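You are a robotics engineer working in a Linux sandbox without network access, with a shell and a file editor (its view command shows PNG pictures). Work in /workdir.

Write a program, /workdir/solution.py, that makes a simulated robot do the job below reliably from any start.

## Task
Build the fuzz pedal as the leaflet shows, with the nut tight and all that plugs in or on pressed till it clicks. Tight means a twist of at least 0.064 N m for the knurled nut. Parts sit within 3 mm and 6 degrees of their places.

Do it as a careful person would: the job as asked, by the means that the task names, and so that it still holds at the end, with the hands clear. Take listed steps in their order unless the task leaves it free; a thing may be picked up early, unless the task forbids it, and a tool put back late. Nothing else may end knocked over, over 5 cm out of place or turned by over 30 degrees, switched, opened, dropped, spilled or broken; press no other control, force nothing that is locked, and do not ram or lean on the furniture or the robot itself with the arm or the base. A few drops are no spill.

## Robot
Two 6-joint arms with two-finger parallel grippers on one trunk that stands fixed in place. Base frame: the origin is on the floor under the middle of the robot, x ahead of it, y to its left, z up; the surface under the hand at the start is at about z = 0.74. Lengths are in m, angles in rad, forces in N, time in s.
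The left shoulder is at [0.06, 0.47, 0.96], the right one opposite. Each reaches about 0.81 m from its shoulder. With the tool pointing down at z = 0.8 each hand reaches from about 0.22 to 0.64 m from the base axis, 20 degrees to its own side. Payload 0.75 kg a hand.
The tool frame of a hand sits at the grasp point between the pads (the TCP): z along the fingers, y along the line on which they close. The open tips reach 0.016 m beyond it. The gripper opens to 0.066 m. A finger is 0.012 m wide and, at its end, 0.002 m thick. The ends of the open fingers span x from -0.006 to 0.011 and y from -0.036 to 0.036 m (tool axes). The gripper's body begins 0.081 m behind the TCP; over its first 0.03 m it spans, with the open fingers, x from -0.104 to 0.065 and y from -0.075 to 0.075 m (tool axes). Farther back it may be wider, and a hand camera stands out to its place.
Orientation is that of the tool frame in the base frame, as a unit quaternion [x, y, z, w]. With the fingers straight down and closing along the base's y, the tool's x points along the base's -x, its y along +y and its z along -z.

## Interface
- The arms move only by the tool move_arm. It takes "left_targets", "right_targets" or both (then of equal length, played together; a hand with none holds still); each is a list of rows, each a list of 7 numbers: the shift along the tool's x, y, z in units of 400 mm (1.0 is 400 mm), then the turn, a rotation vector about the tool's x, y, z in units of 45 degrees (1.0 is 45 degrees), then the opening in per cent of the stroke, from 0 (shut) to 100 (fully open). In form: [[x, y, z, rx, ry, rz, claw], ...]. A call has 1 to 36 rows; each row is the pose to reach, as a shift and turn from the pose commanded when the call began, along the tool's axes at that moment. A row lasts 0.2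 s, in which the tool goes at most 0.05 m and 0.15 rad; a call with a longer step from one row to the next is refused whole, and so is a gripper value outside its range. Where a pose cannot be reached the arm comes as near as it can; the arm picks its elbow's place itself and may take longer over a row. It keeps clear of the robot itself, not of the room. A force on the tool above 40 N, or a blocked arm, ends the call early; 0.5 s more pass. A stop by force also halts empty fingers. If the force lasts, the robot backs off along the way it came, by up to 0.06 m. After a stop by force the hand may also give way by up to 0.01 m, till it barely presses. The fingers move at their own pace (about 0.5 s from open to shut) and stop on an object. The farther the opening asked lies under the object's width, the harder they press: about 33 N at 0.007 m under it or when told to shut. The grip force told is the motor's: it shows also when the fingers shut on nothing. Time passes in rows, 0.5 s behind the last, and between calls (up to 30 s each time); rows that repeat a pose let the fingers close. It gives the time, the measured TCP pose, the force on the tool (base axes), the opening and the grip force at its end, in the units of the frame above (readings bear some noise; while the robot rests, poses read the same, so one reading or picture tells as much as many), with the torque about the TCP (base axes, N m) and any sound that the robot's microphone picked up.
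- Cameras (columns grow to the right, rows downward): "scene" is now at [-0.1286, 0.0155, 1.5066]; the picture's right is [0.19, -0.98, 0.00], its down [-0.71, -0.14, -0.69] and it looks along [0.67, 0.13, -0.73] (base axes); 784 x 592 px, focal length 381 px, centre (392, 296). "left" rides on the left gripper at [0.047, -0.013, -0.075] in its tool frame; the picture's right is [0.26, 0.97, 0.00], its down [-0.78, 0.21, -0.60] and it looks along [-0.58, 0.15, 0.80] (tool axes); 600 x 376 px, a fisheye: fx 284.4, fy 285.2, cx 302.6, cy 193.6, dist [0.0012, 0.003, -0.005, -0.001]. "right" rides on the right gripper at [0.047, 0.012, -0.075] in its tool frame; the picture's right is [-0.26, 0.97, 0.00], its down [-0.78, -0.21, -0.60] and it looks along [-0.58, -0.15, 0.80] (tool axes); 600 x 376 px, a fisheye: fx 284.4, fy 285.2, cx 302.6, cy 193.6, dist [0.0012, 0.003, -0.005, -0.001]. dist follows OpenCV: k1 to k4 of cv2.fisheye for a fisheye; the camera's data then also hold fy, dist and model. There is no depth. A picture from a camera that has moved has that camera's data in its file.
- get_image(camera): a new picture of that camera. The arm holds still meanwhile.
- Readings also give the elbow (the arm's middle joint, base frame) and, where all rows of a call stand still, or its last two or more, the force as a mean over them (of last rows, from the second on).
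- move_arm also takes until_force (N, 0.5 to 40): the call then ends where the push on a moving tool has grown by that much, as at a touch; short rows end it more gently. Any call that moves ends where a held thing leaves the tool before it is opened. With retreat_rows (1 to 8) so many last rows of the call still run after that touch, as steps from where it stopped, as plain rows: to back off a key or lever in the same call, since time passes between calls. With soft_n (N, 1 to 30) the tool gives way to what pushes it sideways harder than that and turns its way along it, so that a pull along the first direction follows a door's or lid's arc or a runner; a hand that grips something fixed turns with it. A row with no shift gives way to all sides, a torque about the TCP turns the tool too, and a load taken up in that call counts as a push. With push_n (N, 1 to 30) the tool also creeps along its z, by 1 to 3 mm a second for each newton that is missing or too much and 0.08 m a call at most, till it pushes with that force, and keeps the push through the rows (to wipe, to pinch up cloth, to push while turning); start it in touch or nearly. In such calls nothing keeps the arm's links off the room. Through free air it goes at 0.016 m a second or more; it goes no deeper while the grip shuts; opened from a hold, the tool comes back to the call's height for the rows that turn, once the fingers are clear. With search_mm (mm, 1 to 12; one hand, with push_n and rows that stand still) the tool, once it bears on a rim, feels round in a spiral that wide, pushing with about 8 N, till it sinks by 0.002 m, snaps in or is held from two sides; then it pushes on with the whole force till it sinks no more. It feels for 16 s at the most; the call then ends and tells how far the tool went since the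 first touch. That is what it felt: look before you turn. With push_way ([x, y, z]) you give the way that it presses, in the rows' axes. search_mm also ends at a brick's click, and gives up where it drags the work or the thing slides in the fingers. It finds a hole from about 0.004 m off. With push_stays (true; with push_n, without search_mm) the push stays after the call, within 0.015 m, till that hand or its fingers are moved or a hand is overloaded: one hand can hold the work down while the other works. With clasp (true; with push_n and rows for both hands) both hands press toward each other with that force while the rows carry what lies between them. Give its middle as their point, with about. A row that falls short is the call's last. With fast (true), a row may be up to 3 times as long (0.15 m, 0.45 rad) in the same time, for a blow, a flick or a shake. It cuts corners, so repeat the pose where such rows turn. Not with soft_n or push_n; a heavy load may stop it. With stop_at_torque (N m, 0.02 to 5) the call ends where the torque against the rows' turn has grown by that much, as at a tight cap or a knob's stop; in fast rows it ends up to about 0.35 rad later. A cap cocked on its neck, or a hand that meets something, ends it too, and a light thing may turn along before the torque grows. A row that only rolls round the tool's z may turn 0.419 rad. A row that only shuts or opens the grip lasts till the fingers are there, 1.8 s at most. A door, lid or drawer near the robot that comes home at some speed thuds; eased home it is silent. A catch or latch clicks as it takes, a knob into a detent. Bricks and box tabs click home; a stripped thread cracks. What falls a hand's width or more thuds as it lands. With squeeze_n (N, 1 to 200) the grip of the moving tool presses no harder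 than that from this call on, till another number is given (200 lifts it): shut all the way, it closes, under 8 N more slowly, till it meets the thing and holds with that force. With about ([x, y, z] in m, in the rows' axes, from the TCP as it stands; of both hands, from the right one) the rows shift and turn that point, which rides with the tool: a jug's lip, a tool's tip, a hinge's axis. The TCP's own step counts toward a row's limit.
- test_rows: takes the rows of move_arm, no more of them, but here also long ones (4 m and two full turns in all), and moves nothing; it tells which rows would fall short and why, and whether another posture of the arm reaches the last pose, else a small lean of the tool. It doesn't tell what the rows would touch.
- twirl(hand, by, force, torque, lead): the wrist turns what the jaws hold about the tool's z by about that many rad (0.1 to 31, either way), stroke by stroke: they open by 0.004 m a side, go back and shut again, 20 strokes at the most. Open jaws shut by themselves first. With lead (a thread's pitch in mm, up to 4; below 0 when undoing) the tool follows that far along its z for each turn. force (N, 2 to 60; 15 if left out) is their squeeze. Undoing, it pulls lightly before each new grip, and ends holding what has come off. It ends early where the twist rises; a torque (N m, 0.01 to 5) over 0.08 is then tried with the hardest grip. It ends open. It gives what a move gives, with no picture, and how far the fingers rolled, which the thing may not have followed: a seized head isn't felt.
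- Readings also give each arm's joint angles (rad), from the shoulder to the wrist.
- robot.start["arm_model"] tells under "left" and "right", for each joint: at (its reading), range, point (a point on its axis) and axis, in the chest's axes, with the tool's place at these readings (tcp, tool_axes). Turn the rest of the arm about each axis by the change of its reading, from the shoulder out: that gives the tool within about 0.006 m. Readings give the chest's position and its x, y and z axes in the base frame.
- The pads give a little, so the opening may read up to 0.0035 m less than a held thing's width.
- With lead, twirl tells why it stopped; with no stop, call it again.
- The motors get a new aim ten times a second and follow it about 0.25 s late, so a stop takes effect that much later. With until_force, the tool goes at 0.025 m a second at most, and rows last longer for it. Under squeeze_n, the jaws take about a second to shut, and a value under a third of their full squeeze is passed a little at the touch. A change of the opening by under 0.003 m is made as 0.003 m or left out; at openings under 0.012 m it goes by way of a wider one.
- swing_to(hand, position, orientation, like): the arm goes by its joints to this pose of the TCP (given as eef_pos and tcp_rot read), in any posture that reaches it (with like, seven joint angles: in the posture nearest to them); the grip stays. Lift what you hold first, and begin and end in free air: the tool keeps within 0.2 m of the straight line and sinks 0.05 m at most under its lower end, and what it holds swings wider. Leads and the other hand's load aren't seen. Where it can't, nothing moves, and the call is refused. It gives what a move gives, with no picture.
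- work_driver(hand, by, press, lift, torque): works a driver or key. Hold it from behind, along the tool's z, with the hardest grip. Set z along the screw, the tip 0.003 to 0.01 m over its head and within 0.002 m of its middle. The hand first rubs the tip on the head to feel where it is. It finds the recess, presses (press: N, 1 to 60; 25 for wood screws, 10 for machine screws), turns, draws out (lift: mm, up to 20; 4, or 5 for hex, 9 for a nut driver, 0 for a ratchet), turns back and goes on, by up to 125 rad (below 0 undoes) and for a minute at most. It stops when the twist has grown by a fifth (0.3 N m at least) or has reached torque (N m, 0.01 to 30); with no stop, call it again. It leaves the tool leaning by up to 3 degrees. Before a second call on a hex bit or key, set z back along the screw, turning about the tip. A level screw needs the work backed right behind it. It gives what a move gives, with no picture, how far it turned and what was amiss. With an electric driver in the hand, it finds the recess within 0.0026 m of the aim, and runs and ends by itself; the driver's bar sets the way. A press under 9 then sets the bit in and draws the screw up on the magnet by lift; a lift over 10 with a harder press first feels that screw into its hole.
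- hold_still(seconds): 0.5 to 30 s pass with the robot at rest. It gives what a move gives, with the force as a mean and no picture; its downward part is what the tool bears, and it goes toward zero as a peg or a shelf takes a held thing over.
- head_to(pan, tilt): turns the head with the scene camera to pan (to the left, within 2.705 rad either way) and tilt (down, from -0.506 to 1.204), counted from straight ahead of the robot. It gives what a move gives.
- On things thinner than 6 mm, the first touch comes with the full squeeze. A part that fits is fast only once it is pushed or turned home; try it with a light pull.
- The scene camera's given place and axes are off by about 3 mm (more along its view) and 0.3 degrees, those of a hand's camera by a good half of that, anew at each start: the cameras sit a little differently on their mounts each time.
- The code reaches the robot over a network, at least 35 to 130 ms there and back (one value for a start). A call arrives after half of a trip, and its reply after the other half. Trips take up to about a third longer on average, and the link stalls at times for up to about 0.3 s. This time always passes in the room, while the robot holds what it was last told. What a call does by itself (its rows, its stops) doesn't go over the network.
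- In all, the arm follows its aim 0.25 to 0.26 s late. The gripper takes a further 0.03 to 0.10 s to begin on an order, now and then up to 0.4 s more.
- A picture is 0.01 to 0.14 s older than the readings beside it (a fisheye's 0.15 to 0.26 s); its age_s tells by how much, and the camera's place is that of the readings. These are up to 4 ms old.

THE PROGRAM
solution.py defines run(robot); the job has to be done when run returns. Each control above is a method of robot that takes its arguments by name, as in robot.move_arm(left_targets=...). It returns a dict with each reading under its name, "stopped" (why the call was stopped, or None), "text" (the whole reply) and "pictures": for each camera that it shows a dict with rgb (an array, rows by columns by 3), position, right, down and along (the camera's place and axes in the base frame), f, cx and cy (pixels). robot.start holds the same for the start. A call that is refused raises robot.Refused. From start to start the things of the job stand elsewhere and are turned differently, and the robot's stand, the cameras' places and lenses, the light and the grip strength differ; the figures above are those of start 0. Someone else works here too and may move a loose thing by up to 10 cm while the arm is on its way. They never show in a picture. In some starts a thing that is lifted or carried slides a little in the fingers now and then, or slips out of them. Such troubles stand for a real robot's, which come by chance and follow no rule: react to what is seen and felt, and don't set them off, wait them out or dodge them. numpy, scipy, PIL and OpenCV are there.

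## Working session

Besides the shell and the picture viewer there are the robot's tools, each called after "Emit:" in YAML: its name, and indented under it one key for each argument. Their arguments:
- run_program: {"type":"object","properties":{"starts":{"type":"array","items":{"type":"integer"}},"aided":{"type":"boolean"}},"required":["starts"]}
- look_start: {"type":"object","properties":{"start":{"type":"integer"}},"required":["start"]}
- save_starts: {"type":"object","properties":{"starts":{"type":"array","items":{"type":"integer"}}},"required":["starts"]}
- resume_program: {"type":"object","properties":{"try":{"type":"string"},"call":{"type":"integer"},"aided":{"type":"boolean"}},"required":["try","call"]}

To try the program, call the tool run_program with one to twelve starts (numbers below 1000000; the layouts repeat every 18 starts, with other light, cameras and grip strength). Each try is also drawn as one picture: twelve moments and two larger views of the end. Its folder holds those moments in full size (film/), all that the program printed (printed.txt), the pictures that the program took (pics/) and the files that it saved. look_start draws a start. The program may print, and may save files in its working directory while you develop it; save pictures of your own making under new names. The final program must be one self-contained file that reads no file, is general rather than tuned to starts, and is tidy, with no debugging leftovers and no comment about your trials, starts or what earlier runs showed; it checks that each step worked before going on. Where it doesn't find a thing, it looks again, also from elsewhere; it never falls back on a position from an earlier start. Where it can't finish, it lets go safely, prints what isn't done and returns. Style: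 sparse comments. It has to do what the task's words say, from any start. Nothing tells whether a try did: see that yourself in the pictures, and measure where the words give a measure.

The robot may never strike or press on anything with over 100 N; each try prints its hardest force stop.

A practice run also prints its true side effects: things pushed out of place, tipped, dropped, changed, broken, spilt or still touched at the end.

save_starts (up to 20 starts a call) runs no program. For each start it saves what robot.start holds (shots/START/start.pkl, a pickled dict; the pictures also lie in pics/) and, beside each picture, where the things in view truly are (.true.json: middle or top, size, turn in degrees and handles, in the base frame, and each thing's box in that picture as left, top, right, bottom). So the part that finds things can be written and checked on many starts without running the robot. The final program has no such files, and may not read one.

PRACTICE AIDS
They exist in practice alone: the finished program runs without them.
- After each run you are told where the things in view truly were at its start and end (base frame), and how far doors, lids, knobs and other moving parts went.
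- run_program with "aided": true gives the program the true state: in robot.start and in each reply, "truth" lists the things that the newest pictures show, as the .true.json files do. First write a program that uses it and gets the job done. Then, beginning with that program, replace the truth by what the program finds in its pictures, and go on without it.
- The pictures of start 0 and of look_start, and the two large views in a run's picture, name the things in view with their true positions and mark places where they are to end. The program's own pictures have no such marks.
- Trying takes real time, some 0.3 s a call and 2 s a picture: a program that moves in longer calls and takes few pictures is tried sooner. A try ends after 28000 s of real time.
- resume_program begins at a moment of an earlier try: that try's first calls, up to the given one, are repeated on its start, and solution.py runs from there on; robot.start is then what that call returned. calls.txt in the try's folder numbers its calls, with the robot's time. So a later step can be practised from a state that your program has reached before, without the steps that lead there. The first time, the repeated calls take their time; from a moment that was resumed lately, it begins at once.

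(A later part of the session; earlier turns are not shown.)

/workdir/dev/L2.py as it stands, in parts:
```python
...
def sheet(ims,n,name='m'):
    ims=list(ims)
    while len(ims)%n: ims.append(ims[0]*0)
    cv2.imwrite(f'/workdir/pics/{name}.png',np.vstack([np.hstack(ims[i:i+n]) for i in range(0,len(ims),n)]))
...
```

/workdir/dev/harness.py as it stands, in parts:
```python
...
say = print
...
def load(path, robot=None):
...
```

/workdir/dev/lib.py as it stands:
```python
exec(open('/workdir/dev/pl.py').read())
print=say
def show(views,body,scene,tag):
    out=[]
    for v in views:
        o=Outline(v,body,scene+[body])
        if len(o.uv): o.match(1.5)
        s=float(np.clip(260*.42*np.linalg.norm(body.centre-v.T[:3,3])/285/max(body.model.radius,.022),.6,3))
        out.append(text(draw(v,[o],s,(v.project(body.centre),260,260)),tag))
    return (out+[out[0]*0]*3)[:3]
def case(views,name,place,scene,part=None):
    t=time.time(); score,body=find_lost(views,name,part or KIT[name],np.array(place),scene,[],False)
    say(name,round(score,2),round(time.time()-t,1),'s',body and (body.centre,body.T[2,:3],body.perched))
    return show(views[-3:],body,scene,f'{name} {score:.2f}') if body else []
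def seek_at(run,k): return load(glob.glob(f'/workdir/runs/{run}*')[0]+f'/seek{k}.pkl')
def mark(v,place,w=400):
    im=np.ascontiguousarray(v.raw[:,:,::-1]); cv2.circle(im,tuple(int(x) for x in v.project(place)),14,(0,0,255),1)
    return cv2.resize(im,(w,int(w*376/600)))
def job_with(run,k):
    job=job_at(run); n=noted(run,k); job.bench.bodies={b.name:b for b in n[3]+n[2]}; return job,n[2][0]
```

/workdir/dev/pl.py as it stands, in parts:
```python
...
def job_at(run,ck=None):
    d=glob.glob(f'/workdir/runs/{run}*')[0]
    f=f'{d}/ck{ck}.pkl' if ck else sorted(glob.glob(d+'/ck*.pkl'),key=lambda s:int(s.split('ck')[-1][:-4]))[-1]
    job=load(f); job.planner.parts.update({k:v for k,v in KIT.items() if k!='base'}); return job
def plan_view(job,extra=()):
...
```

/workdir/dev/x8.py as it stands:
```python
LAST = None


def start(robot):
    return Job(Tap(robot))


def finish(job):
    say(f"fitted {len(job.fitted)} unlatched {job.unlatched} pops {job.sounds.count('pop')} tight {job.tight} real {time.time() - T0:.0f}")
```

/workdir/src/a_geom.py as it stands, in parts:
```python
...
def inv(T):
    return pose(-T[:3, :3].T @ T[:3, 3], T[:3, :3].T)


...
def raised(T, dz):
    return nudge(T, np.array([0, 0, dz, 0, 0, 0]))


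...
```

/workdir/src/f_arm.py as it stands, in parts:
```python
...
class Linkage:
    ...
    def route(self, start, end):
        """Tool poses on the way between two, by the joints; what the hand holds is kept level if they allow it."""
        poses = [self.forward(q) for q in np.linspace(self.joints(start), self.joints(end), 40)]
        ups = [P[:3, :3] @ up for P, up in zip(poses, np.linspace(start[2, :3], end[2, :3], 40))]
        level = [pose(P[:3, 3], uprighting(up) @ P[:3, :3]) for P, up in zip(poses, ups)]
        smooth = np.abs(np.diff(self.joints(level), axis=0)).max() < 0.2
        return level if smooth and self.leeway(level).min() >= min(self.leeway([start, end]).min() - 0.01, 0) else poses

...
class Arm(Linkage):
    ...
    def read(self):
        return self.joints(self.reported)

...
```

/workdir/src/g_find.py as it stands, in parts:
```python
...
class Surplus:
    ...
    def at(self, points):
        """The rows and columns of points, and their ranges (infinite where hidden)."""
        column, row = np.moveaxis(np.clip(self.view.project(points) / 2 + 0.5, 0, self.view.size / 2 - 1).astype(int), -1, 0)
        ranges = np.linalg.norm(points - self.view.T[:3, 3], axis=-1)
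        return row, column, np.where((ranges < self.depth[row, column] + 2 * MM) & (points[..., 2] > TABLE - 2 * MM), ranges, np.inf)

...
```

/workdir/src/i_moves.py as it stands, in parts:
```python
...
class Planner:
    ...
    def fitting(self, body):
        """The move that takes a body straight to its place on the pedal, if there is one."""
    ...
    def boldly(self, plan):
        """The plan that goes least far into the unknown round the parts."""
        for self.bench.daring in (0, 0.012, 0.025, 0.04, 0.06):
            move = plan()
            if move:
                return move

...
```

View /workdir/pics/m.png

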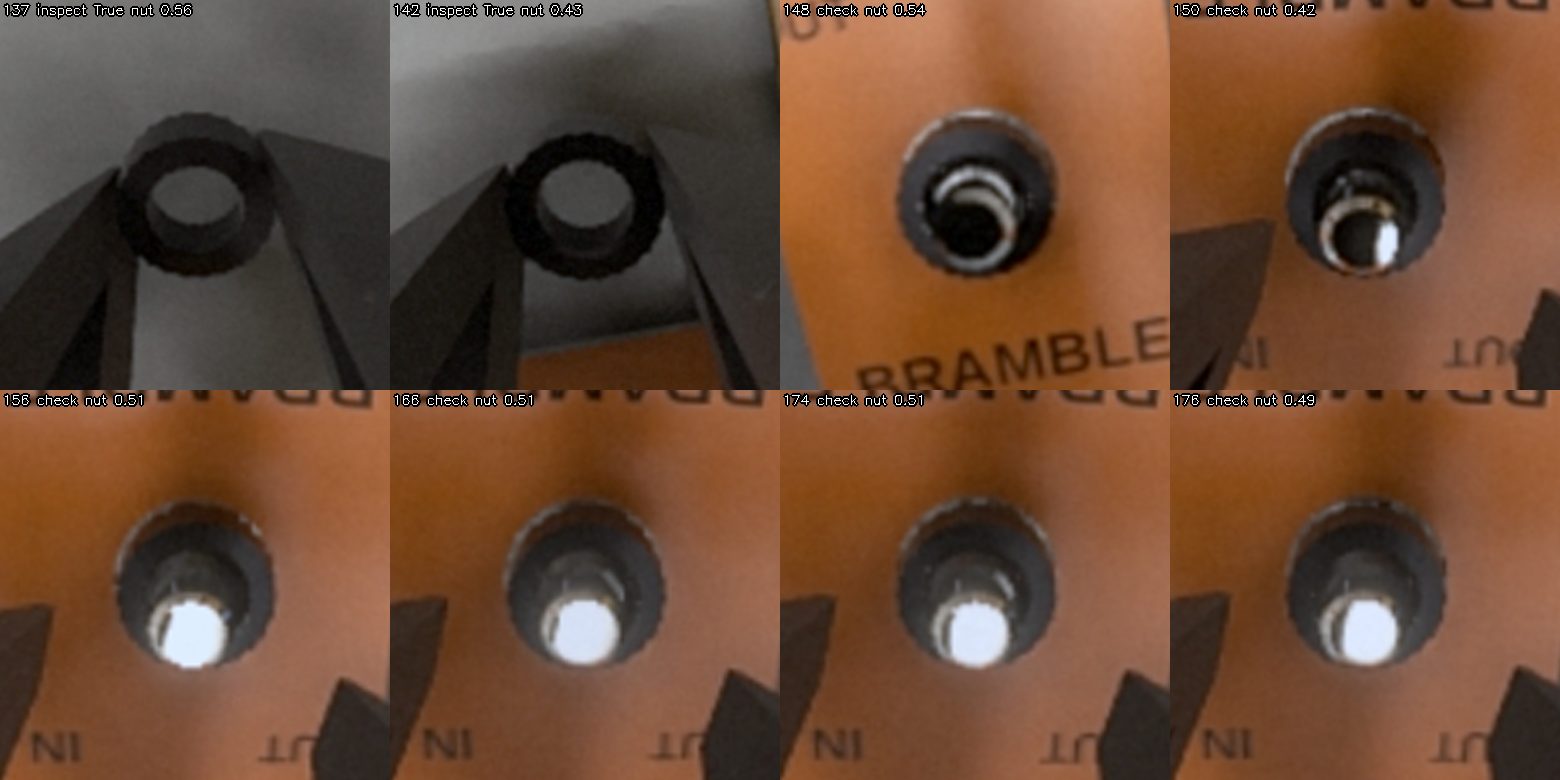

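```bash
cd /workdir; export OMP_NUM_THREADS=1; grep -A14 "===== cover" runs/058_start66/log.txt | grep -v "stray\|straddle\|orient" | cut -c1-170; grep -A300 "===== cover" runs/058_start63/log.txt | grep "take\|put\|search\|up \[\|Trouble\|locate\|INJ" | paste -sd' ' | sed 's/take/\ntake/g; s/  */ /g; s/miss \[[^]]*\]//g; s/\[0. 0. 0.\]//g' | cut -c1-330 | head -12; cat > dev/t1.py <<'E'
exec(open('/workdir/dev/lib.py').read())
job=job_at('058_start66'); L=pickle.load(open('/workdir/runs/058_start66/log.pkl','rb'))
f=sorted(glob.glob('/workdir/runs/058_start66/film/*.png'))
P=job.planner; b=job.bench.bodies['cover']; m=P.boldly(lambda: P.fitting(b)); a=m.arm
S,E=raised(b.T@m.grasp,.05),raised(m.goal@m.grasp,.065); R=a.route(S,E)
ex=[b.at(T@inv(m.grasp)) for T in R[::8]]
say(a.hand,[e.centre for e in ex])
sheet([cv2.resize(plan_view(job,ex),(800,560)),cv2.resize(cv2.imread(f[7])[150:430,200:600],(800,560))],2)
E
python3 dev/t1.py
```

```text
===== cover
  note 126 locate cover score 0.68 d [ 0.15 -0.51  0.49] [-0.04 -0.2   0.1 ]
take right cover miss [0.26 0.47 0.43] tilt 0
gap 0.0595 0.06 24.1 miss [0.26 0.47 0.43]
  note 127 inspect True cover score 0.70 d [ 0.07 -0.11 -0.38] [-0.08 -0.03  0.1 ]
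INJECT cover 14 17 height 73
   [548 move_arm] heard: thud, thud
Trouble with fitting the cover: injected drop
  note 128 search cover score 0.42 d [-37.61 -73.81 -77.42] [0. 0. 0.]
     up [-0.01  0.01 -1.  ] False
 note 150 locate cover score 0.56 d [ 0.44 0.76 -0.12] [-0.06 -0.3 -0.13] 
take right cover  tilt 0 INJECT cover 9 17 height 70 Trouble with fitting the cover: injected drop note 152 search cover score 0.49 d [ -8.16 -104.54 -70.06]  up [-0.01 0. 1. ] False note 153 search cover score 0.47 d [-215.1 -101.66 -69.99]  up [0. 0. 1.] False note 154 search cover score 0.13 d [-166.4 -86.17 -54.41]  up [ 1. 
take right red knob  tilt 7 INJECT red knob 5 12 height 81 Trouble with fitting the cover: injected drop note 159 search red knob score 0.70 d [ 16.22 4.23 -82.23]  up [ 0. -0.01 1. ] False note 160 search red knob score 0.71 d [ 16.24 4.24 -82.21]  up [ 0. 0. -1.] False note 161 locate red knob score 0.45 d [ 0.4 1.99 -0.04] [-
take right red knob  tilt 0 put [-1.72 -3.18 0.68] [-1.8 -3.3 2.3] tilt 0 note 164 search cover score 0.36 d [ 15.11 -22.32 -16.44]  up [ 0.07 0. -1. ] False note 165 search cover score 0.35 d [-41.55 17.85 -1.11]  up [1. 0. 0.] False note 166 search cover score 0.50 d [-142.37 -130.85 -16.27]  up [0. 0. 1.] False note 167 searc
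take right red knob  tilt 0 put [-0.98 -0.25 -0.28] [-1.9 -2.9 1.8] tilt 0 note 185 search cover score 0.51 d [393.54 63.16 -15. ]  up [-0. -0. 1.] False note 186 search cover score 0.37 d [ 16.16 -22.24 -15.11]  up [0.13 0. 0.99] False note 187 search cover score 0.61 d [-165.7 -84.17 -15.07]  up [ 0. 0. -1.] False note 188 sea
right [array([ 0.49, -0.25,  0.8 ]), array([ 0.47, -0.21,  0.81]), array([ 0.44, -0.17,  0.81]), array([ 0.41, -0.13,  0.82]), array([ 0.38, -0.1 ,  0.82])]
```

View /workdir/pics/m.png

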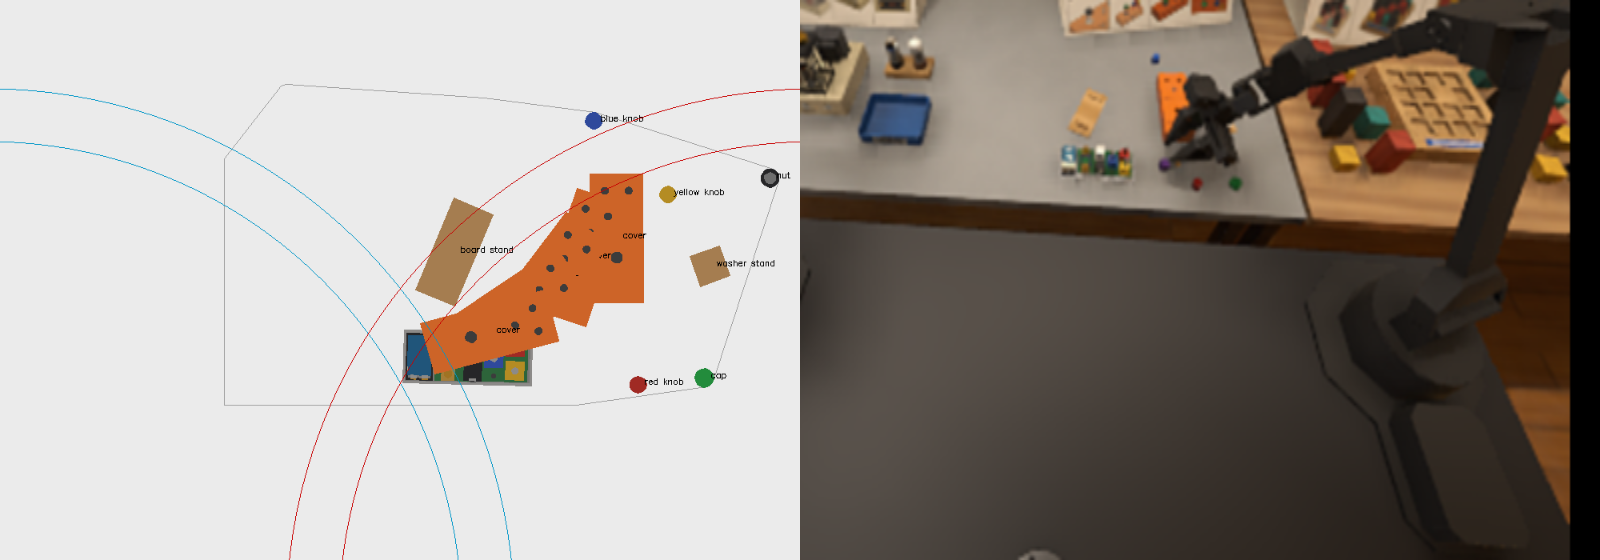

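```bash
cd /workdir; for f in $(grep -l "held thing left" runs/0[45]*/log.txt); do echo "== $f"; grep -B4 -A3 "Trouble.*held thing left" $f | grep -v "stray\|^gap\|straddle\|--" | cut -c1-125 | grep "take\|Trouble\|search\|inspect" | sed 's/miss.*//; s/Trouble with//; s/held thing.*//' | paste -sd'|' | tr -s ' '; done | cut -c1-330
```

```text
== runs/040_start14/log.txt

== runs/048_start0/log.txt
take left red pot | note 127 inspect True red pot score 0.50 d [ 1.25 -0.04 0.01] [ 0.04 -0.86 0.14]| fitting the red pot: stopped in row 24 (left hand): the | note 128 search red pot score 0.64 d [37.54 17.11 8.03] [0. 0. 0.]| note 129 search red pot score 0.64 d [36.75 17.19 8.01] [0. 0. 0.]
== runs/053_start29/log.txt
take left base | placing the base: stopped in row 3 (left hand): the | note 3 search base score 0.64 d [-2. 1.55 9. ] [0. 0. 0.]| note 4 search base score 0.68 d [-1.02 1. 8.48] [0. 0. 0.]
== runs/053_start34/log.txt
take right transistor 1 | note 26 inspect True transistor 1 score 0.68 d [-1.95 -0.09 -0.03] [ 0. 0.19 -2.31]| fitting the transistor 1: stopped in row 25 (right hand): the | note 27 search transistor 1 score 0.63 d [-25.74 -38.54 4.87] [0. 0. 0.]| note 28 search transistor 1 score 0.65 d [-26.28 -37.59 4.8 ] [0. 0. 0.]|take rig
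== runs/054_start36/log.txt
take left base | note 1 inspect True base score 0.63 d [-0.58 0.4 0.09] [-0.02 -0.1 0.33]| placing the base: stopped in row 8 (left hand): the | note 2 search base score 0.48 d [18.05 -3.75 10.44] [0. 0. 0.]| note 3 search base score 0.51 d [18.05 -3.74 10.4 ] [0. 0. 0.]
== runs/054_start39/log.txt
 note 27 inspect False board score 0.53 d [0.42 0.18 6.11] [ 0.04 -0.38 -0.19]| fitting the board: stopped in row 17 (left hand): the 
== runs/054_start46/log.txt
take right base | note 1 inspect True base score 0.61 d [ 0.1 -0.19 -0.36] [-0.22 -0.48 -0.52]| placing the base: stopped in row 8 (right hand): the | note 2 search base score 0.64 d [20.76 -1.86 9.58] [0. 0. 0.]| note 3 search base score 0.68 d [20.89 -0.88 9.31] [0. 0. 0.]
== runs/054_start47/log.txt
take left base | note 6 inspect True base score 0.62 d [-0.36 0.26 -0.22] [-0.11 0.54 -0.49]| placing the base: stopped in row 5 (left hand): the | note 7 search base score 0.58 d [30.5 -6.61 9.07] [0. 0. 0.]| note 8 search base score 0.62 d [30.5 -6.6 8.99] [0. 0. 0.]
== runs/057_start50/log.txt
take left board | fitting the board: stopped in row 3 (left hand): the | note 28 search board score 0.42 d [-70.56 7.09 -35.88] [0. 0. 0.]| note 29 search board score 0.39 d [ 0.75 -0.74 -30.48] [0. 0. 0.]
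== runs/057_start59/log.txt
take left base | placing the base: stopped in row 3 (left hand): the | note 4 search base score 0.54 d [ -1.93 2.6 -20.19] [0. 0. 0.]
== runs/058_start68/log.txt
take right base | placing the base: stopped in row 3 (right hand): the | note 1 search base score 0.61 d [ 0.54 -1.43 -20.49] [0. 0. 0.]| note 2 search base score 0.67 d [ -0.6 -2.6 -20.35] [0. 0. 0.]|take right cover | note 139 inspect True cover score 0.69 d [-0.54 -0.11 0.08] [-0.09 0.2 0.15]| fitting the cover: stopped in ro
```

```bash
cd /workdir; ls; ls src dev; wc src/*; cat dev/build.sh
```

```text
__pycache__
cache
dev
pics
runs
shots
solution.py
src
src_bak1
src_bak2
src_bak3
src_bak4
src_bak5
src_bak6
src_old1
start0
dev:
L.py
L2.py
at.py
ba.py
bl.npy
bl.py
bl2.py
bm.py
build.sh
cal.py
cal0.pkl
cal1.pkl
cal2.py
cam.py
cover.py
d1.py
d2.py
d3.py
d4.py
d5.py
d6.py
dbg1.py
dbg2.py
e1.py
e2.py
e3.py
e4.py
e5.py
e6.py
e7.py
exp1.py
film.py
fing.py
fr.py
fr2.py
full.py
h2.py
h3.py
h4.py
harness.py
heights.py
ident.py
jk.py
k.py
kin.py
kn.py
lay.py
lg.sh
lib.py
mkbench.py
n2.py
notes.py
nutlib.py
p1.py
par.sh
pics.py
pl.py
pm.py
ptr.py
q.py
q2.py
raw.py
rect.py
rs.sh
sag.py
shape.py
sk.py
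sm.py
sol_048.py
st.py
st2.py
stf.py
sub.py
t1.py
t2.py
t3.py
t4.py
t5.py
tplan.py
tr.py
ts.py
ts2.py
tsurvey.py
x1.py
x10.py
x11.py
x2.py
x3.py
x4.py
x5.py
x6.py
x7.py
x8.py
x9.py
xlib.py
yw.py
yw2.py
zoom.py

src:
a_geom.py
b_model.py
c_parts.py
d_vision.py
e_fit.py
f_arm.py
g_find.py
h_plan.py
i_moves.py
j_job.py
    98    303   2182 src/a_geom.py
   174   1098   8264 src/b_model.py
   180   1426  10337 src/c_parts.py
   198   1411  11132 src/d_vision.py
    97    576   4522 src/e_fit.py
   250   1416  11834 src/f_arm.py
   399   2792  22428 src/g_find.py
   110    577   5192 src/h_plan.py
   301   2269  17827 src/i_moves.py
   678   3808  34160 src/j_job.py
  2485  15676 127878 total
#!/bin/bash
cd /workdir; cat src/*.py | sed 's/^    job = Job(robot)$/    job = start(robot)/' > solution.py; cat dev/harness.py "${1:-dev/x8.py}" >> solution.py; python3 -m py_compile solution.py && wc -l solution.py
```

```bash
cd /workdir; cat src/a_geom.py src/b_model.py src/c_parts.py
```

```text
"""Builds the fuzz pedal with two arms, steering by models of the parts fitted to the camera pictures."""
import copy
import itertools
import re
from contextlib import contextmanager, suppress
from functools import cache, cached_property
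from math import atan2, cos, hypot, pi, sin
from operator import itemgetter

import cv2
import numpy as np
from scipy import ndimage
from scipy.spatial import ConvexHull
from scipy.spatial.transform import Rotation

MM = 1e-3
DEG = pi / 180
TABLE = 0.74
UP = np.array([0.0, 0.0, 1.0])
HANDS = ("left", "right")
SCORE = itemgetter(0)


# ---------------------------------------------------------------- geometry

def unit(v):
    v = np.asarray(v, float)
    return v / (np.linalg.norm(v, axis=-1, keepdims=True) + 1e-12)


def rot(v):
    return cv2.Rodrigues(np.array(v, float))[0]


def rotvec(R):
    return Rotation.from_matrix(R).as_rotvec()


def rot_x(a):
    return np.array([[1, 0, 0], [0, cos(a), -sin(a)], [0, sin(a), cos(a)]])


def rot_y(a):
    return np.array([[cos(a), 0, sin(a)], [0, 1, 0], [-sin(a), 0, cos(a)]])


def rot_z(a):
    return np.array([[cos(a), -sin(a), 0], [sin(a), cos(a), 0], [0, 0, 1]])


def pose(p=(0, 0, 0), R=np.eye(3)):
    T = np.eye(4)
    T[:3, :3], T[:3, 3] = R, p
    return T


def inv(T):
    return pose(-T[:3, :3].T @ T[:3, 3], T[:3, :3].T)


def apply(T, points):
    return np.asarray(points) @ T[:3, :3].T + T[:3, 3]


def nudge(T, d):
    """T shifted by d[:3] and turned by d[3:] about its own origin, in the parent's axes."""
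    return pose(T[:3, 3] + d[:3], rot(d[3:]) @ T[:3, :3])


def offset(T, ref):
    """The nudge that takes ref to T."""
    return np.r_[T[:3, 3] - ref[:3, 3], rotvec(T[:3, :3] @ ref[:3, :3].T)]


def raised(T, dz):
    return nudge(T, np.array([0, 0, dz, 0, 0, 0]))


def heading(v):
    return np.arctan2(v[1], v[0])


def wrap(a):
    return (a + pi) % (2 * pi) - pi


def ramp(x, low, high):
    return np.clip((x - low) / (high - low), 0, 1)


def angle_between(a, b):
    return np.arccos(np.clip(unit(a) @ unit(b), -1, 1))


def uprighting(v):
    """The least turn that makes v point up."""
    return rot(unit(np.cross(v, UP)) * angle_between(v, UP))


# ---------------------------------------------------------------- solid models (mm)

PALETTE = {
    "table": (130, 130, 130), "finger": (28, 26, 24), "black": (38, 38, 40), "white": (200, 197, 188),
    "steel": (140, 138, 136), "plate": (120, 118, 116), "hole": (60, 60, 60), "red": (160, 42, 36),
    "yellow": (180, 140, 35), "blue": (47, 73, 155), "purple": (95, 55, 135), "green": (35, 140, 60),
    "board": (45, 100, 58), "gold": (165, 125, 55), "brass": (160, 115, 35), "orange": (205, 100, 40),
    "teal": (32, 85, 122), "cream": (175, 165, 140), "wood": (165, 125, 80), "gap": (110, 110, 110)}
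COLOURS = list(PALETTE)


class Prism:
    """A convex solid between two polygons; trust weighs its outline in fits."""

    def __init__(self, low, high, colour, trust=1.0, creases=False, rounding=0.0):
        n = len(low)
        self.colour, self.trust, self.creases, self.rounding = colour, trust, creases, rounding * MM
        self.points = np.vstack([low, high]) * MM
        faces = [[i, (i + 1) % n, (i + 1) % n + n, i + n] for i in range(n)] + [range(n), range(n, 2 * n)]
        self.centre = self.points.mean(0)
        self.radius = np.linalg.norm(self.points - self.centre, axis=1).max()
        planes = []
        for face in faces:
            ring = self.points[list(face)]
            middle = ring.mean(0)
            normal = unit(np.cross(ring - middle, np.roll(ring, -1, 0) - middle).sum(0) / MM ** 2)
            normal *= np.sign(normal @ (middle - self.centre))
            planes.append([*normal, normal @ middle])
        self.planes = np.array(planes)
        self.edges = np.array([e for i in range(n) for e in (
            (i, (i + 1) % n, i, n), (i + n, (i + 1) % n + n, i, n + 1), (i, i + n, i, (i - 1) % n))])

    def moved(self, T):
        low, high = np.split(apply(T, self.points) / MM, 2)
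        return Prism(low, high, self.colour, self.trust, self.creases, self.rounding / MM)


def box(x, y, z0, z1, wx, wy, colour, **kw):
    ring = np.array([[-1, -1], [1, -1], [1, 1], [-1, 1]]) * [wx / 2, wy / 2] + [x, y]
    return Prism(np.c_[ring, [z0] * 4], np.c_[ring, [z1] * 4], colour, **kw)


def disc(x, y, z0, z1, width, colour, top=None, sides=20, turn=np.eye(3), **kw):
    a = np.arange(sides) * 2 * pi / sides
    ring = np.c_[np.cos(a), np.sin(a)] / (1 + np.cos(pi / sides))
    return Prism(np.c_[ring * width + [x, y], [z0] * sides] @ turn.T,
                 np.c_[ring * (top or width) + [x, y], [z1] * sides] @ turn.T, colour, **kw)


def frame(x, y, z0, z1, wx, wy, wall, rim, colour):
    """Four walls that narrow on the inside from wall to rim."""
    def side(k, width, z):
        a, b = (wy / 2, wx / 2) if k % 2 else (wx / 2, wy / 2)
        return np.array([[a, -b, z], [a, b, z], [a - width, b - width, z], [a - width, width - b, z]]) @ rot_z(k * pi / 2).T + [x, y, 0]

    return [Prism(side(k, wall, z0), side(k, rim, z1), colour) for k in range(4)]


class Model:
    """A set of prisms, packed for ray casting and for sampling its edges."""

    def __init__(self, prisms):
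        self.prisms = prisms
        first = np.cumsum([0] + [len(p.points) for p in prisms])
        self.points = np.vstack([p.points for p in prisms])
        self.edges = np.vstack([p.edges[:, :2] + k for p, k in zip(prisms, first)])
        self.normals = np.vstack([p.planes[p.edges[:, 2:], :3] for p in prisms])
        self.owner = np.concatenate([[i] * len(p.edges) for i, p in enumerate(prisms)])
        most = max(len(p.planes) for p in prisms)
        self.planes = np.array([np.resize(p.planes, (most, 4)) for p in prisms])
        self.centres = np.array([p.centre for p in prisms])
        self.radii = np.array([p.radius for p in prisms])
        self.colours = np.array([COLOURS.index(p.colour) for p in prisms])
        self.trust = np.array([p.trust for p in prisms])
        self.creases = np.array([p.creases for p in prisms])
        self.rounding = np.array([p.rounding for p in prisms])
        self.low, self.high = self.points.min(0), self.points.max(0)
        self.centre = (self.low + self.high) / 2
        self.radius = np.linalg.norm(self.points - self.centre, axis=1).max()

    @cached_property
    def lattice(self):
        """Points that fill the model's bounding box."""
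        axes = [np.linspace(a, b, int((b - a) / 0.012) + 2) for a, b in zip(self.low, self.high)]
        return np.stack(np.meshgrid(*axes), -1).reshape(-1, 3)

    @cached_property
    def aspects(self):
        """For directions all round, the points that show from there on an even grid, and their colours (-1: none)."""
        k = np.arange(120) + 0.5
        ways = unit(np.c_[np.cos(2.4 * k), np.sin(2.4 * k), np.tan(np.arcsin(k / 60 - 1))])
        steps = np.linspace(-1, 1, 34 if self.radius > 0.04 else 20) * self.radius
        seen = []
        for way in ways:
            eye, across = self.centre + way, np.linalg.svd(way[None])[2][1:]
            rays = unit(grid(steps, steps) @ across - way)
            depth, prism = self.cast(eye, rays)
            seen.append(np.c_[eye + rays * np.minimum(depth, 2)[:, None], self.colours[prism]][prism >= 0])
        most = max(len(points) for points in seen)
        seen = np.array([np.r_[points, np.full((most - len(points), 4), -1)] for points in seen])
        return ways, seen[..., :3], seen[..., 3].astype(int)

    def cast(self, origin, rays):
        """Depth and prism index (-1: none) of each ray's first hit."""
        depth, index = np.full(len(rays), np.inf), np.full(len(rays), -1)
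        to = self.centres - origin
        ray, k = np.nonzero((to ** 2).sum(1) - np.maximum(rays @ to.T, 0) ** 2 < self.radii ** 2)
        if len(ray):
            gap = (self.planes[..., 3] - self.planes[..., :3] @ origin)[k]
            slope = np.einsum("nkj,nj->nk", self.planes[k, :, :3], rays[ray])
            t = gap / np.where(slope == 0, 1e-12, slope)
            enter, leave = np.where(slope < 0, t, 0).max(1), np.where(slope >= 0, t, np.inf).min(1)
            hit = np.nonzero(enter < leave)[0]
            hit = hit[np.argsort(-enter[hit])]
            depth[ray[hit]], index[ray[hit]] = enter[hit], k[hit]
        return depth, index

    def distance(self, points):
        """How far each point lies outside the model; never more than it truly does."""
        return (np.einsum("kfj,nj->nkf", self.planes[..., :3], points) - self.planes[..., 3]).max(2).min(1)


class Placed:
    def shift(self, step):
        self.T = nudge(self.T, step)


class Body(Placed):
    """A model at a pose; it is perched if it lies or leans on other things, vouched if a search has just found it there."""

    perched = vouched = False

    def __init__(self, name, model, T):
        self.name, self.model, self.T, self.traced = name, model, T, None

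    @property
    def centre(self):
        return apply(self.T, self.model.centre)

    def at(self, T):
        return Body(self.name, self.model, T)

    @property
    def points(self):
        return apply(self.T, self.model.points)

    def gap_to(self, points):
        """How far points lie beside what it covers of the table."""
        if self.traced is not self.T:
            self.traced, self.sides = self.T, ConvexHull(self.points[:, :2]).equations
        return (points[..., :2] @ self.sides[:, :2].T + self.sides[:, 2]).max(-1)

    def distance(self, points):
        return self.model.distance(apply(inv(self.T), points))

    def top_over(self, point):
        """The highest point of the body straight over a point in it."""
        return point + UP * (0.1 - cast([self], point + 0.1 * UP, -UP[None])[0][0])


def cast(bodies, origin, rays):
    """Depth, body index and prism index of each ray's first hit."""
    depth, which, prism = np.full(len(rays), np.inf), np.full(len(rays), -1), np.full(len(rays), -1)
    for i, body in enumerate(bodies):
        to = body.centre - origin
        near = np.nonzero(to @ to - np.maximum(rays @ to, 0) ** 2 < body.model.radius ** 2)[0]
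        if len(near):
            d, k = body.model.cast(apply(inv(body.T), origin), rays[near] @ body.T[:3, :3])
            nearer = d < depth[near]
            near = near[nearer]
            depth[near], which[near], prism[near] = d[nearer], i, k[nearer]
    return depth, which, prism



# ---------------------------------------------------------------- the kit (mm; +y is the pedal's knob end)

SOLID = dict(creases=True, rounding=0.4)
BOARD_Y, BOARD_Z, COVER_Z = 15.5, 14.0, 5.0
SOCKETS = {"red pot": (-13.5, 38.5, 20.8, 20.8), "yellow pot": (13.5, 38.5, 20.8, 20.8),
           "blue pot": (0, 14.5, 20.8, 20.8), "white jack": (-14.5, -9.5, 22.8, 19.8),
           "black jack": (14.5, -9.5, 22.8, 19.8), "switch": (0, -37.5, 21.8, 21.8),
           "transistor 1": (-18.5, -37.5, 14.8, 14.8), "transistor 2": (18.5, -37.5, 14.8, 14.8)}
COVER_HOLES = [(-13.5, 54, 8), (13.5, 54, 8), (0, 30, 8), (0, -22, 12.5)]
UPRIGHT, UPSIDE_DOWN = np.eye(3), rot_x(pi)


class Hold:
    """Where fingers may pinch a part: along one of its axes or any way round (None), tips by depths under centre.

    play is by how many degrees the part may sit askew between them.
    """

    def __init__(self, centre, axis, width, depths, merit=0.0, play=1.0):
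        self.centre, self.axis, self.width = np.array(centre) * MM, axis, width * MM
        self.depths, self.merit, self.play = np.array(depths) * MM, merit, play


class Part:
    """A kind of part: its model, its holds, its place on the base, and the ways it can lie on the table.

    area is that of its key colour in mm2; turns counts its equivalent turns about its axis (0: round);
    it is let go drop mm over its place, and meets what takes it entry mm over that.
    """

    def __init__(self, prisms, key, area, holds, place=(0, 0, 0), entry=0.0, yaw=0.0, turns=1, rests=(UPRIGHT,),
                 drop=0.0, clicks=True):
        self.model, self.key, self.area, self.holds, self.turns, self.rests = Model(prisms), key, area, holds, turns, rests
        self.place, self.entry, self.drop, self.clicks = pose(np.array(place) * MM, rot_z(yaw)), entry * MM, drop * MM, clicks


def base_prisms():
    posts = [(s * 20, y) for s in (-1, 1) for y in (61.1, 30, -30.2)] + [(0, 6), (0, -22)]
    return ([box(0, 0, 0, 4.7, 60, 146, "plate", trust=0), box(0, 0, 4.7, COVER_Z, 60, 146, "steel", trust=0.4),
             box(0, 0, COVER_Z, 8, 53.8, 140.2, "plate", trust=0.3)] +
            frame(0, -54.8, 8, 12.4, 52.6, 30.5, 1.8, 1.5, "black") +
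            [disc(y, -x, 8, BOARD_Z, 7.2, "brass", sides=6, turn=rot_z(pi / 2)) for x, y in posts] +
            [disc(s * 20, 30, BOARD_Z, 19.6, 3.9, "brass", top=3.4, sides=8) for s in (-1, 1)] +
            [box(25.1, -54.8 + s * 6.4, 8, 20, 0.8, 5.8, "brass", trust=0.5) for s in (-1, 1)])


def board_prisms():
    colours = {"switch": "purple", "transistor": "gold"}
    prisms = [box(0, 0, 0, 2, 52, 105, "board")]
    for name, (x, y, wx, wy) in SOCKETS.items():
        prisms += frame(x, y, 2, 5.8, wx, wy, 2.25, 1.5, colours.get(name.split()[0], name.split()[0]))
    return prisms + [disc(s * 20, 14.5, 2, 2.05, 4.8, "hole", sides=10, trust=0.5) for s in (-1, 1)]


def cover_prisms():
    return [box(0, 0, 0, 30, 60, 146, "orange", **SOLID)] + [disc(x, y, 30, 30.05, w, "hole") for x, y, w in COVER_HOLES]


def make_kit():
    def socket(name, z=BOARD_Z + 2):
        return SOCKETS[name][0], SOCKETS[name][1] + BOARD_Y, z

    def ring(z0, z1, width, colour, **kw):
        return [disc(0, 0, z0, z1, width, colour, **kw)] + [disc(0, 0, z, z + 0.02, 12.5, "gap") for z in (z1, z0 - 0.02)]

    def square(z, width, depths, **kw):
        return [Hold((0, 0, z), axis, width, depths, **kw) for axis in (0, 1)]

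    def lengthwise(length, depth):
        return [Hold((0, 0, length / 2), 2, length, [depth, depth - 2.5], -1)]

    on_side, on_face = rot_y(pi / 2), (rot_x(pi / 2), rot_x(-pi / 2))
    kit = {
        "base": Part(base_prisms(), "brass", 40,
                     [Hold((0, -3, 3.5), 0, 60, [2.5]), Hold((0, -8, 11), 1, 35.8, [2], -0.3)]),
        "battery": Part([box(-4.85, 0, 0, 17, 35.3, 26, "teal", **SOLID), box(17.65, 0, 0, 17, 9.7, 26, "cream", **SOLID),
                         box(17.5, 0, -0.05, 0.1, 9.6, 25.6, "teal", trust=0)] +
                        [box(24, s * 6.4, 5.5, 11.5, 3, 6, "steel", trust=0) for s in (-1, 1)], "teal", 900,
                        [Hold((0, 0, 11), 1, 26, [5.5, 3]), Hold((1.5, 0, 8.5), 0, 48, [3], -1)],
                        (-1.5, -54.8, 8), 4.4, rests=(UPRIGHT, *on_face, UPSIDE_DOWN)),
        "board": Part(board_prisms(), "board", 3000,
                      [Hold((0, y, 1), 0, 52, [3.5], -abs(y) / 30) for y in (0, 14, -9)] + [Hold((0, -7, 3), 0, 52, [2], -1.5)],
                      (0, BOARD_Y, BOARD_Z), 6),
        "switch": Part([box(0, 0, 0, 15, 17, 17, "purple", **SOLID), disc(0, 0, 15, 28.5, 11.6, "steel", trust=0.3),
                        disc(0, 0, 28.5, 34.5, 7, "steel", trust=0, sides=8), disc(0, 0, 34.5, 41, 9.4, "steel", trust=0.3)],
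                       "purple", 380, square(8.5, 17, [5.5, 3.5, 1.5]) + lengthwise(41, 4), socket("switch"), 3.8, turns=4,
                       rests=(rot_y(98 * DEG), UPRIGHT)),
        "cover": Part(cover_prisms(), "orange", 9000,
                      [Hold((0, y, 22), 0, 60, [8], -abs(y) / 40) for y in (0, -20, 20)] + [Hold((0, 0, 15), 0, 60, [5], -0.6)],
                      (0, 0, COVER_Z), 26, clicks=False),
        "washer": Part(ring(0, 1.6, 22, "white"), "white", 240,
                       [Hold((0, 0, 0.8), None, 22, [depth], merit) for depth, merit in ((4, 0), (0.3, -3))],
                       socket("switch", COVER_Z + 30), 18, turns=0, drop=4.5, clicks=False),
        "nut": Part(ring(0, 8, 20.6, "black"), "black", 280, [Hold((0, 0, 4.5), None, 20.6, [3])],
                    socket("switch", COVER_Z + 33), 9.5, turns=0, rests=(UPRIGHT, on_side), drop=9.5, clicks=False),
        "cap": Part([disc(0, 0, 0, 10.6, 21, "green"), disc(0, 0, 10.6, 12.1, 21, "green", top=18.8, creases=True)],
                    "green", 380, [Hold((0, 0, 7), None, 21, [4])], socket("switch", 51), 6, turns=0, rests=(UPRIGHT, on_side))}
    for name in ("transistor 1", "transistor 2"):
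        kit[name] = Part([box(0, 0, 0, 5.6, 10, 10, "gold", **SOLID), disc(0, 0, 5.6, 14, 8.8, "brass", sides=16, rounding=0.6)],
                         "gold", 150, square(5.5, 10, [4, 3]) + square(9.2, 8.8, [2], merit=-1.5, play=6) + lengthwise(14, 3),
                         socket(name), 3.8, turns=4, rests=(rot_y(93 * DEG), UPRIGHT, UPSIDE_DOWN))
    for colour, yaw in (("white", pi), ("black", 0)):
        kit[f"{colour} jack"] = Part(
            [box(0, 0, 0, 15, 18, 15, colour, **SOLID), disc(-7.5, 0, 9, 12.2, 7.6, "steel", turn=on_side, sides=10, trust=0.3),
             disc(-7.5, 0, 12.2, 12.25, 7, "hole", turn=on_side, sides=10, trust=0.3)],
            colour, 320, [Hold((0, 0, 8), 1, 15, [5, 3, 1]), Hold((1.6, 0, 8), 0, 21.2, [5], -1)], socket(f"{colour} jack"), 3.8, yaw,
            rests=(UPRIGHT, rot_y(-pi / 2)))
    for colour in ("blue", "yellow", "red"):
        kit[f"{colour} pot"] = Part(
            [box(0, 0, 0, 14, 16, 16, colour, **SOLID), disc(0, 0, 14, 20, 7.2, "steel", sides=12, trust=0.3),
             disc(0, 0, 20, 34, 6.2, "steel", sides=12, trust=0.3)],
            colour, 340, square(8, 16, [5, 3, 1]) + lengthwise(34, 5), socket(f"{colour} pot"), 3.8, turns=4,
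            rests=(on_side, UPRIGHT))
        kit[f"{colour} knob"] = Part(
            [disc(0, 0, 0, 15.2, 18.6, colour, top=16.9), disc(0, 0, 15.2, 16, 16.9, colour, top=15.4)],
            colour, 340, [Hold((0, 0, 9), None, 18.2, [7, 5, 3])], socket(f"{colour} pot", 37), 13, rests=(UPRIGHT, rot_y(93 * DEG)))
    return kit


KIT = make_kit()
STANDS = {"washer": Model([box(0, 0, -13, -10, 36, 36, "wood", trust=0.5), box(0, 0, -10, 0, 8, 28, "wood", creases=True)]),
          "board": Model([box(0, 0, -13, -10, 48, 113, "wood", trust=0.3)] +
                         [box(0, s * 38, -10, 0, 30, 8, "wood", trust=0.3, creases=True) for s in (-1, 1)])}
ON_STAND = {name: Part(KIT[name].model.prisms + stand.prisms, KIT[name].key, KIT[name].area, [], turns=KIT[name].turns or 2)
            for name, stand in STANDS.items()}


def grid(*axes):
    return np.stack(np.meshgrid(*axes), -1).reshape(-1, len(axes))


class Mark:
    """What tells apart poses that share an outline: points of the part, and how they stand out in View.look.

    The poses are count turns about its axis, also turned over if a height is given; the points may lie depth inside it.
    """

    def __init__(self, points, measure, count, height=None, depth=1.5):
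        self.points, self.measure, self.depth = np.array(points) * MM, measure, depth * MM
        sides = [pose()] + ([pose([0, 0, height * MM], UPSIDE_DOWN)] if height else [])
        self.poses = [side @ pose(R=rot_z(2 * pi * k / count)) for side in sides for k in range(count)]


def pale(look):
    return -np.hypot(look[:, 0], look[:, 1])


def contrast_over(least):
    return lambda look: np.abs(np.diff(look[:, 2])) - least


MARKS = {"knob": Mark(grid([0], np.linspace(2.5, 6.5, 9), [16]), pale, 120),
         "jack": Mark(grid([12], np.linspace(-5, 5, 15), [11]), contrast_over(0.055), 2),
         "washer": Mark(np.vstack([grid([-4, 4], np.linspace(-13, 13, 14), [-2, -5, -8]), grid([-3, 0, 3], [-14, 14], [-2, -5, -8])]),
                        lambda look: -look[:, 2], 4)}
ALIKE = {"jack": (0, 90, 180, 270), "nut": (0, 180), "washer": (0, 180)}
SPOKES = [rot_z(k * pi / 4)[:, 0] * r for k in range(8) for r in (1, 7)]
UNDERSIDES = {"knob": Mark(SPOKES, contrast_over(0.25), 1, 16), "cap": Mark(SPOKES, contrast_over(0.25), 1, 12.1),
              "cover": Mark([[x, y, 29] + 0.25 * spoke for x, y, _ in COVER_HOLES for spoke in SPOKES], pale, 2, 30, 60)}


def finger_model(s):
    def section(x0, x1, y0, y1, z):
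        return np.array([[x0, s * y0, z], [x1, s * y0, z], [x1, s * y1, z], [x0, s * y1, z]])

    a = np.arange(12) * pi / 6
    knuckle = np.c_[19.5 + 10 * np.cos(a), 0 * a, -53 + 10 * np.sin(a)]
    return Model([Prism(section(-1.7, 8.2, -0.1, 1.45, 16.6), section(-23, 20.2, 5.8, 28, -43.5), "finger"),
                  Prism(knuckle + [0, s * 6, 0], knuckle + [0, s * 25, 0], "finger", trust=0),
                  box(3, s * 17, -90, -43, 46, 22, "finger", trust=0)])


FINGERS = {s: finger_model(s) for s in (-1, 1)}
FINGERTIP = np.array([3.25, 0, 16.6]) * MM


def fingers(gap):
    return [Body(f"finger {s}", model, pose([0, s * gap / 2, 0])) for s, model in FINGERS.items()]
```

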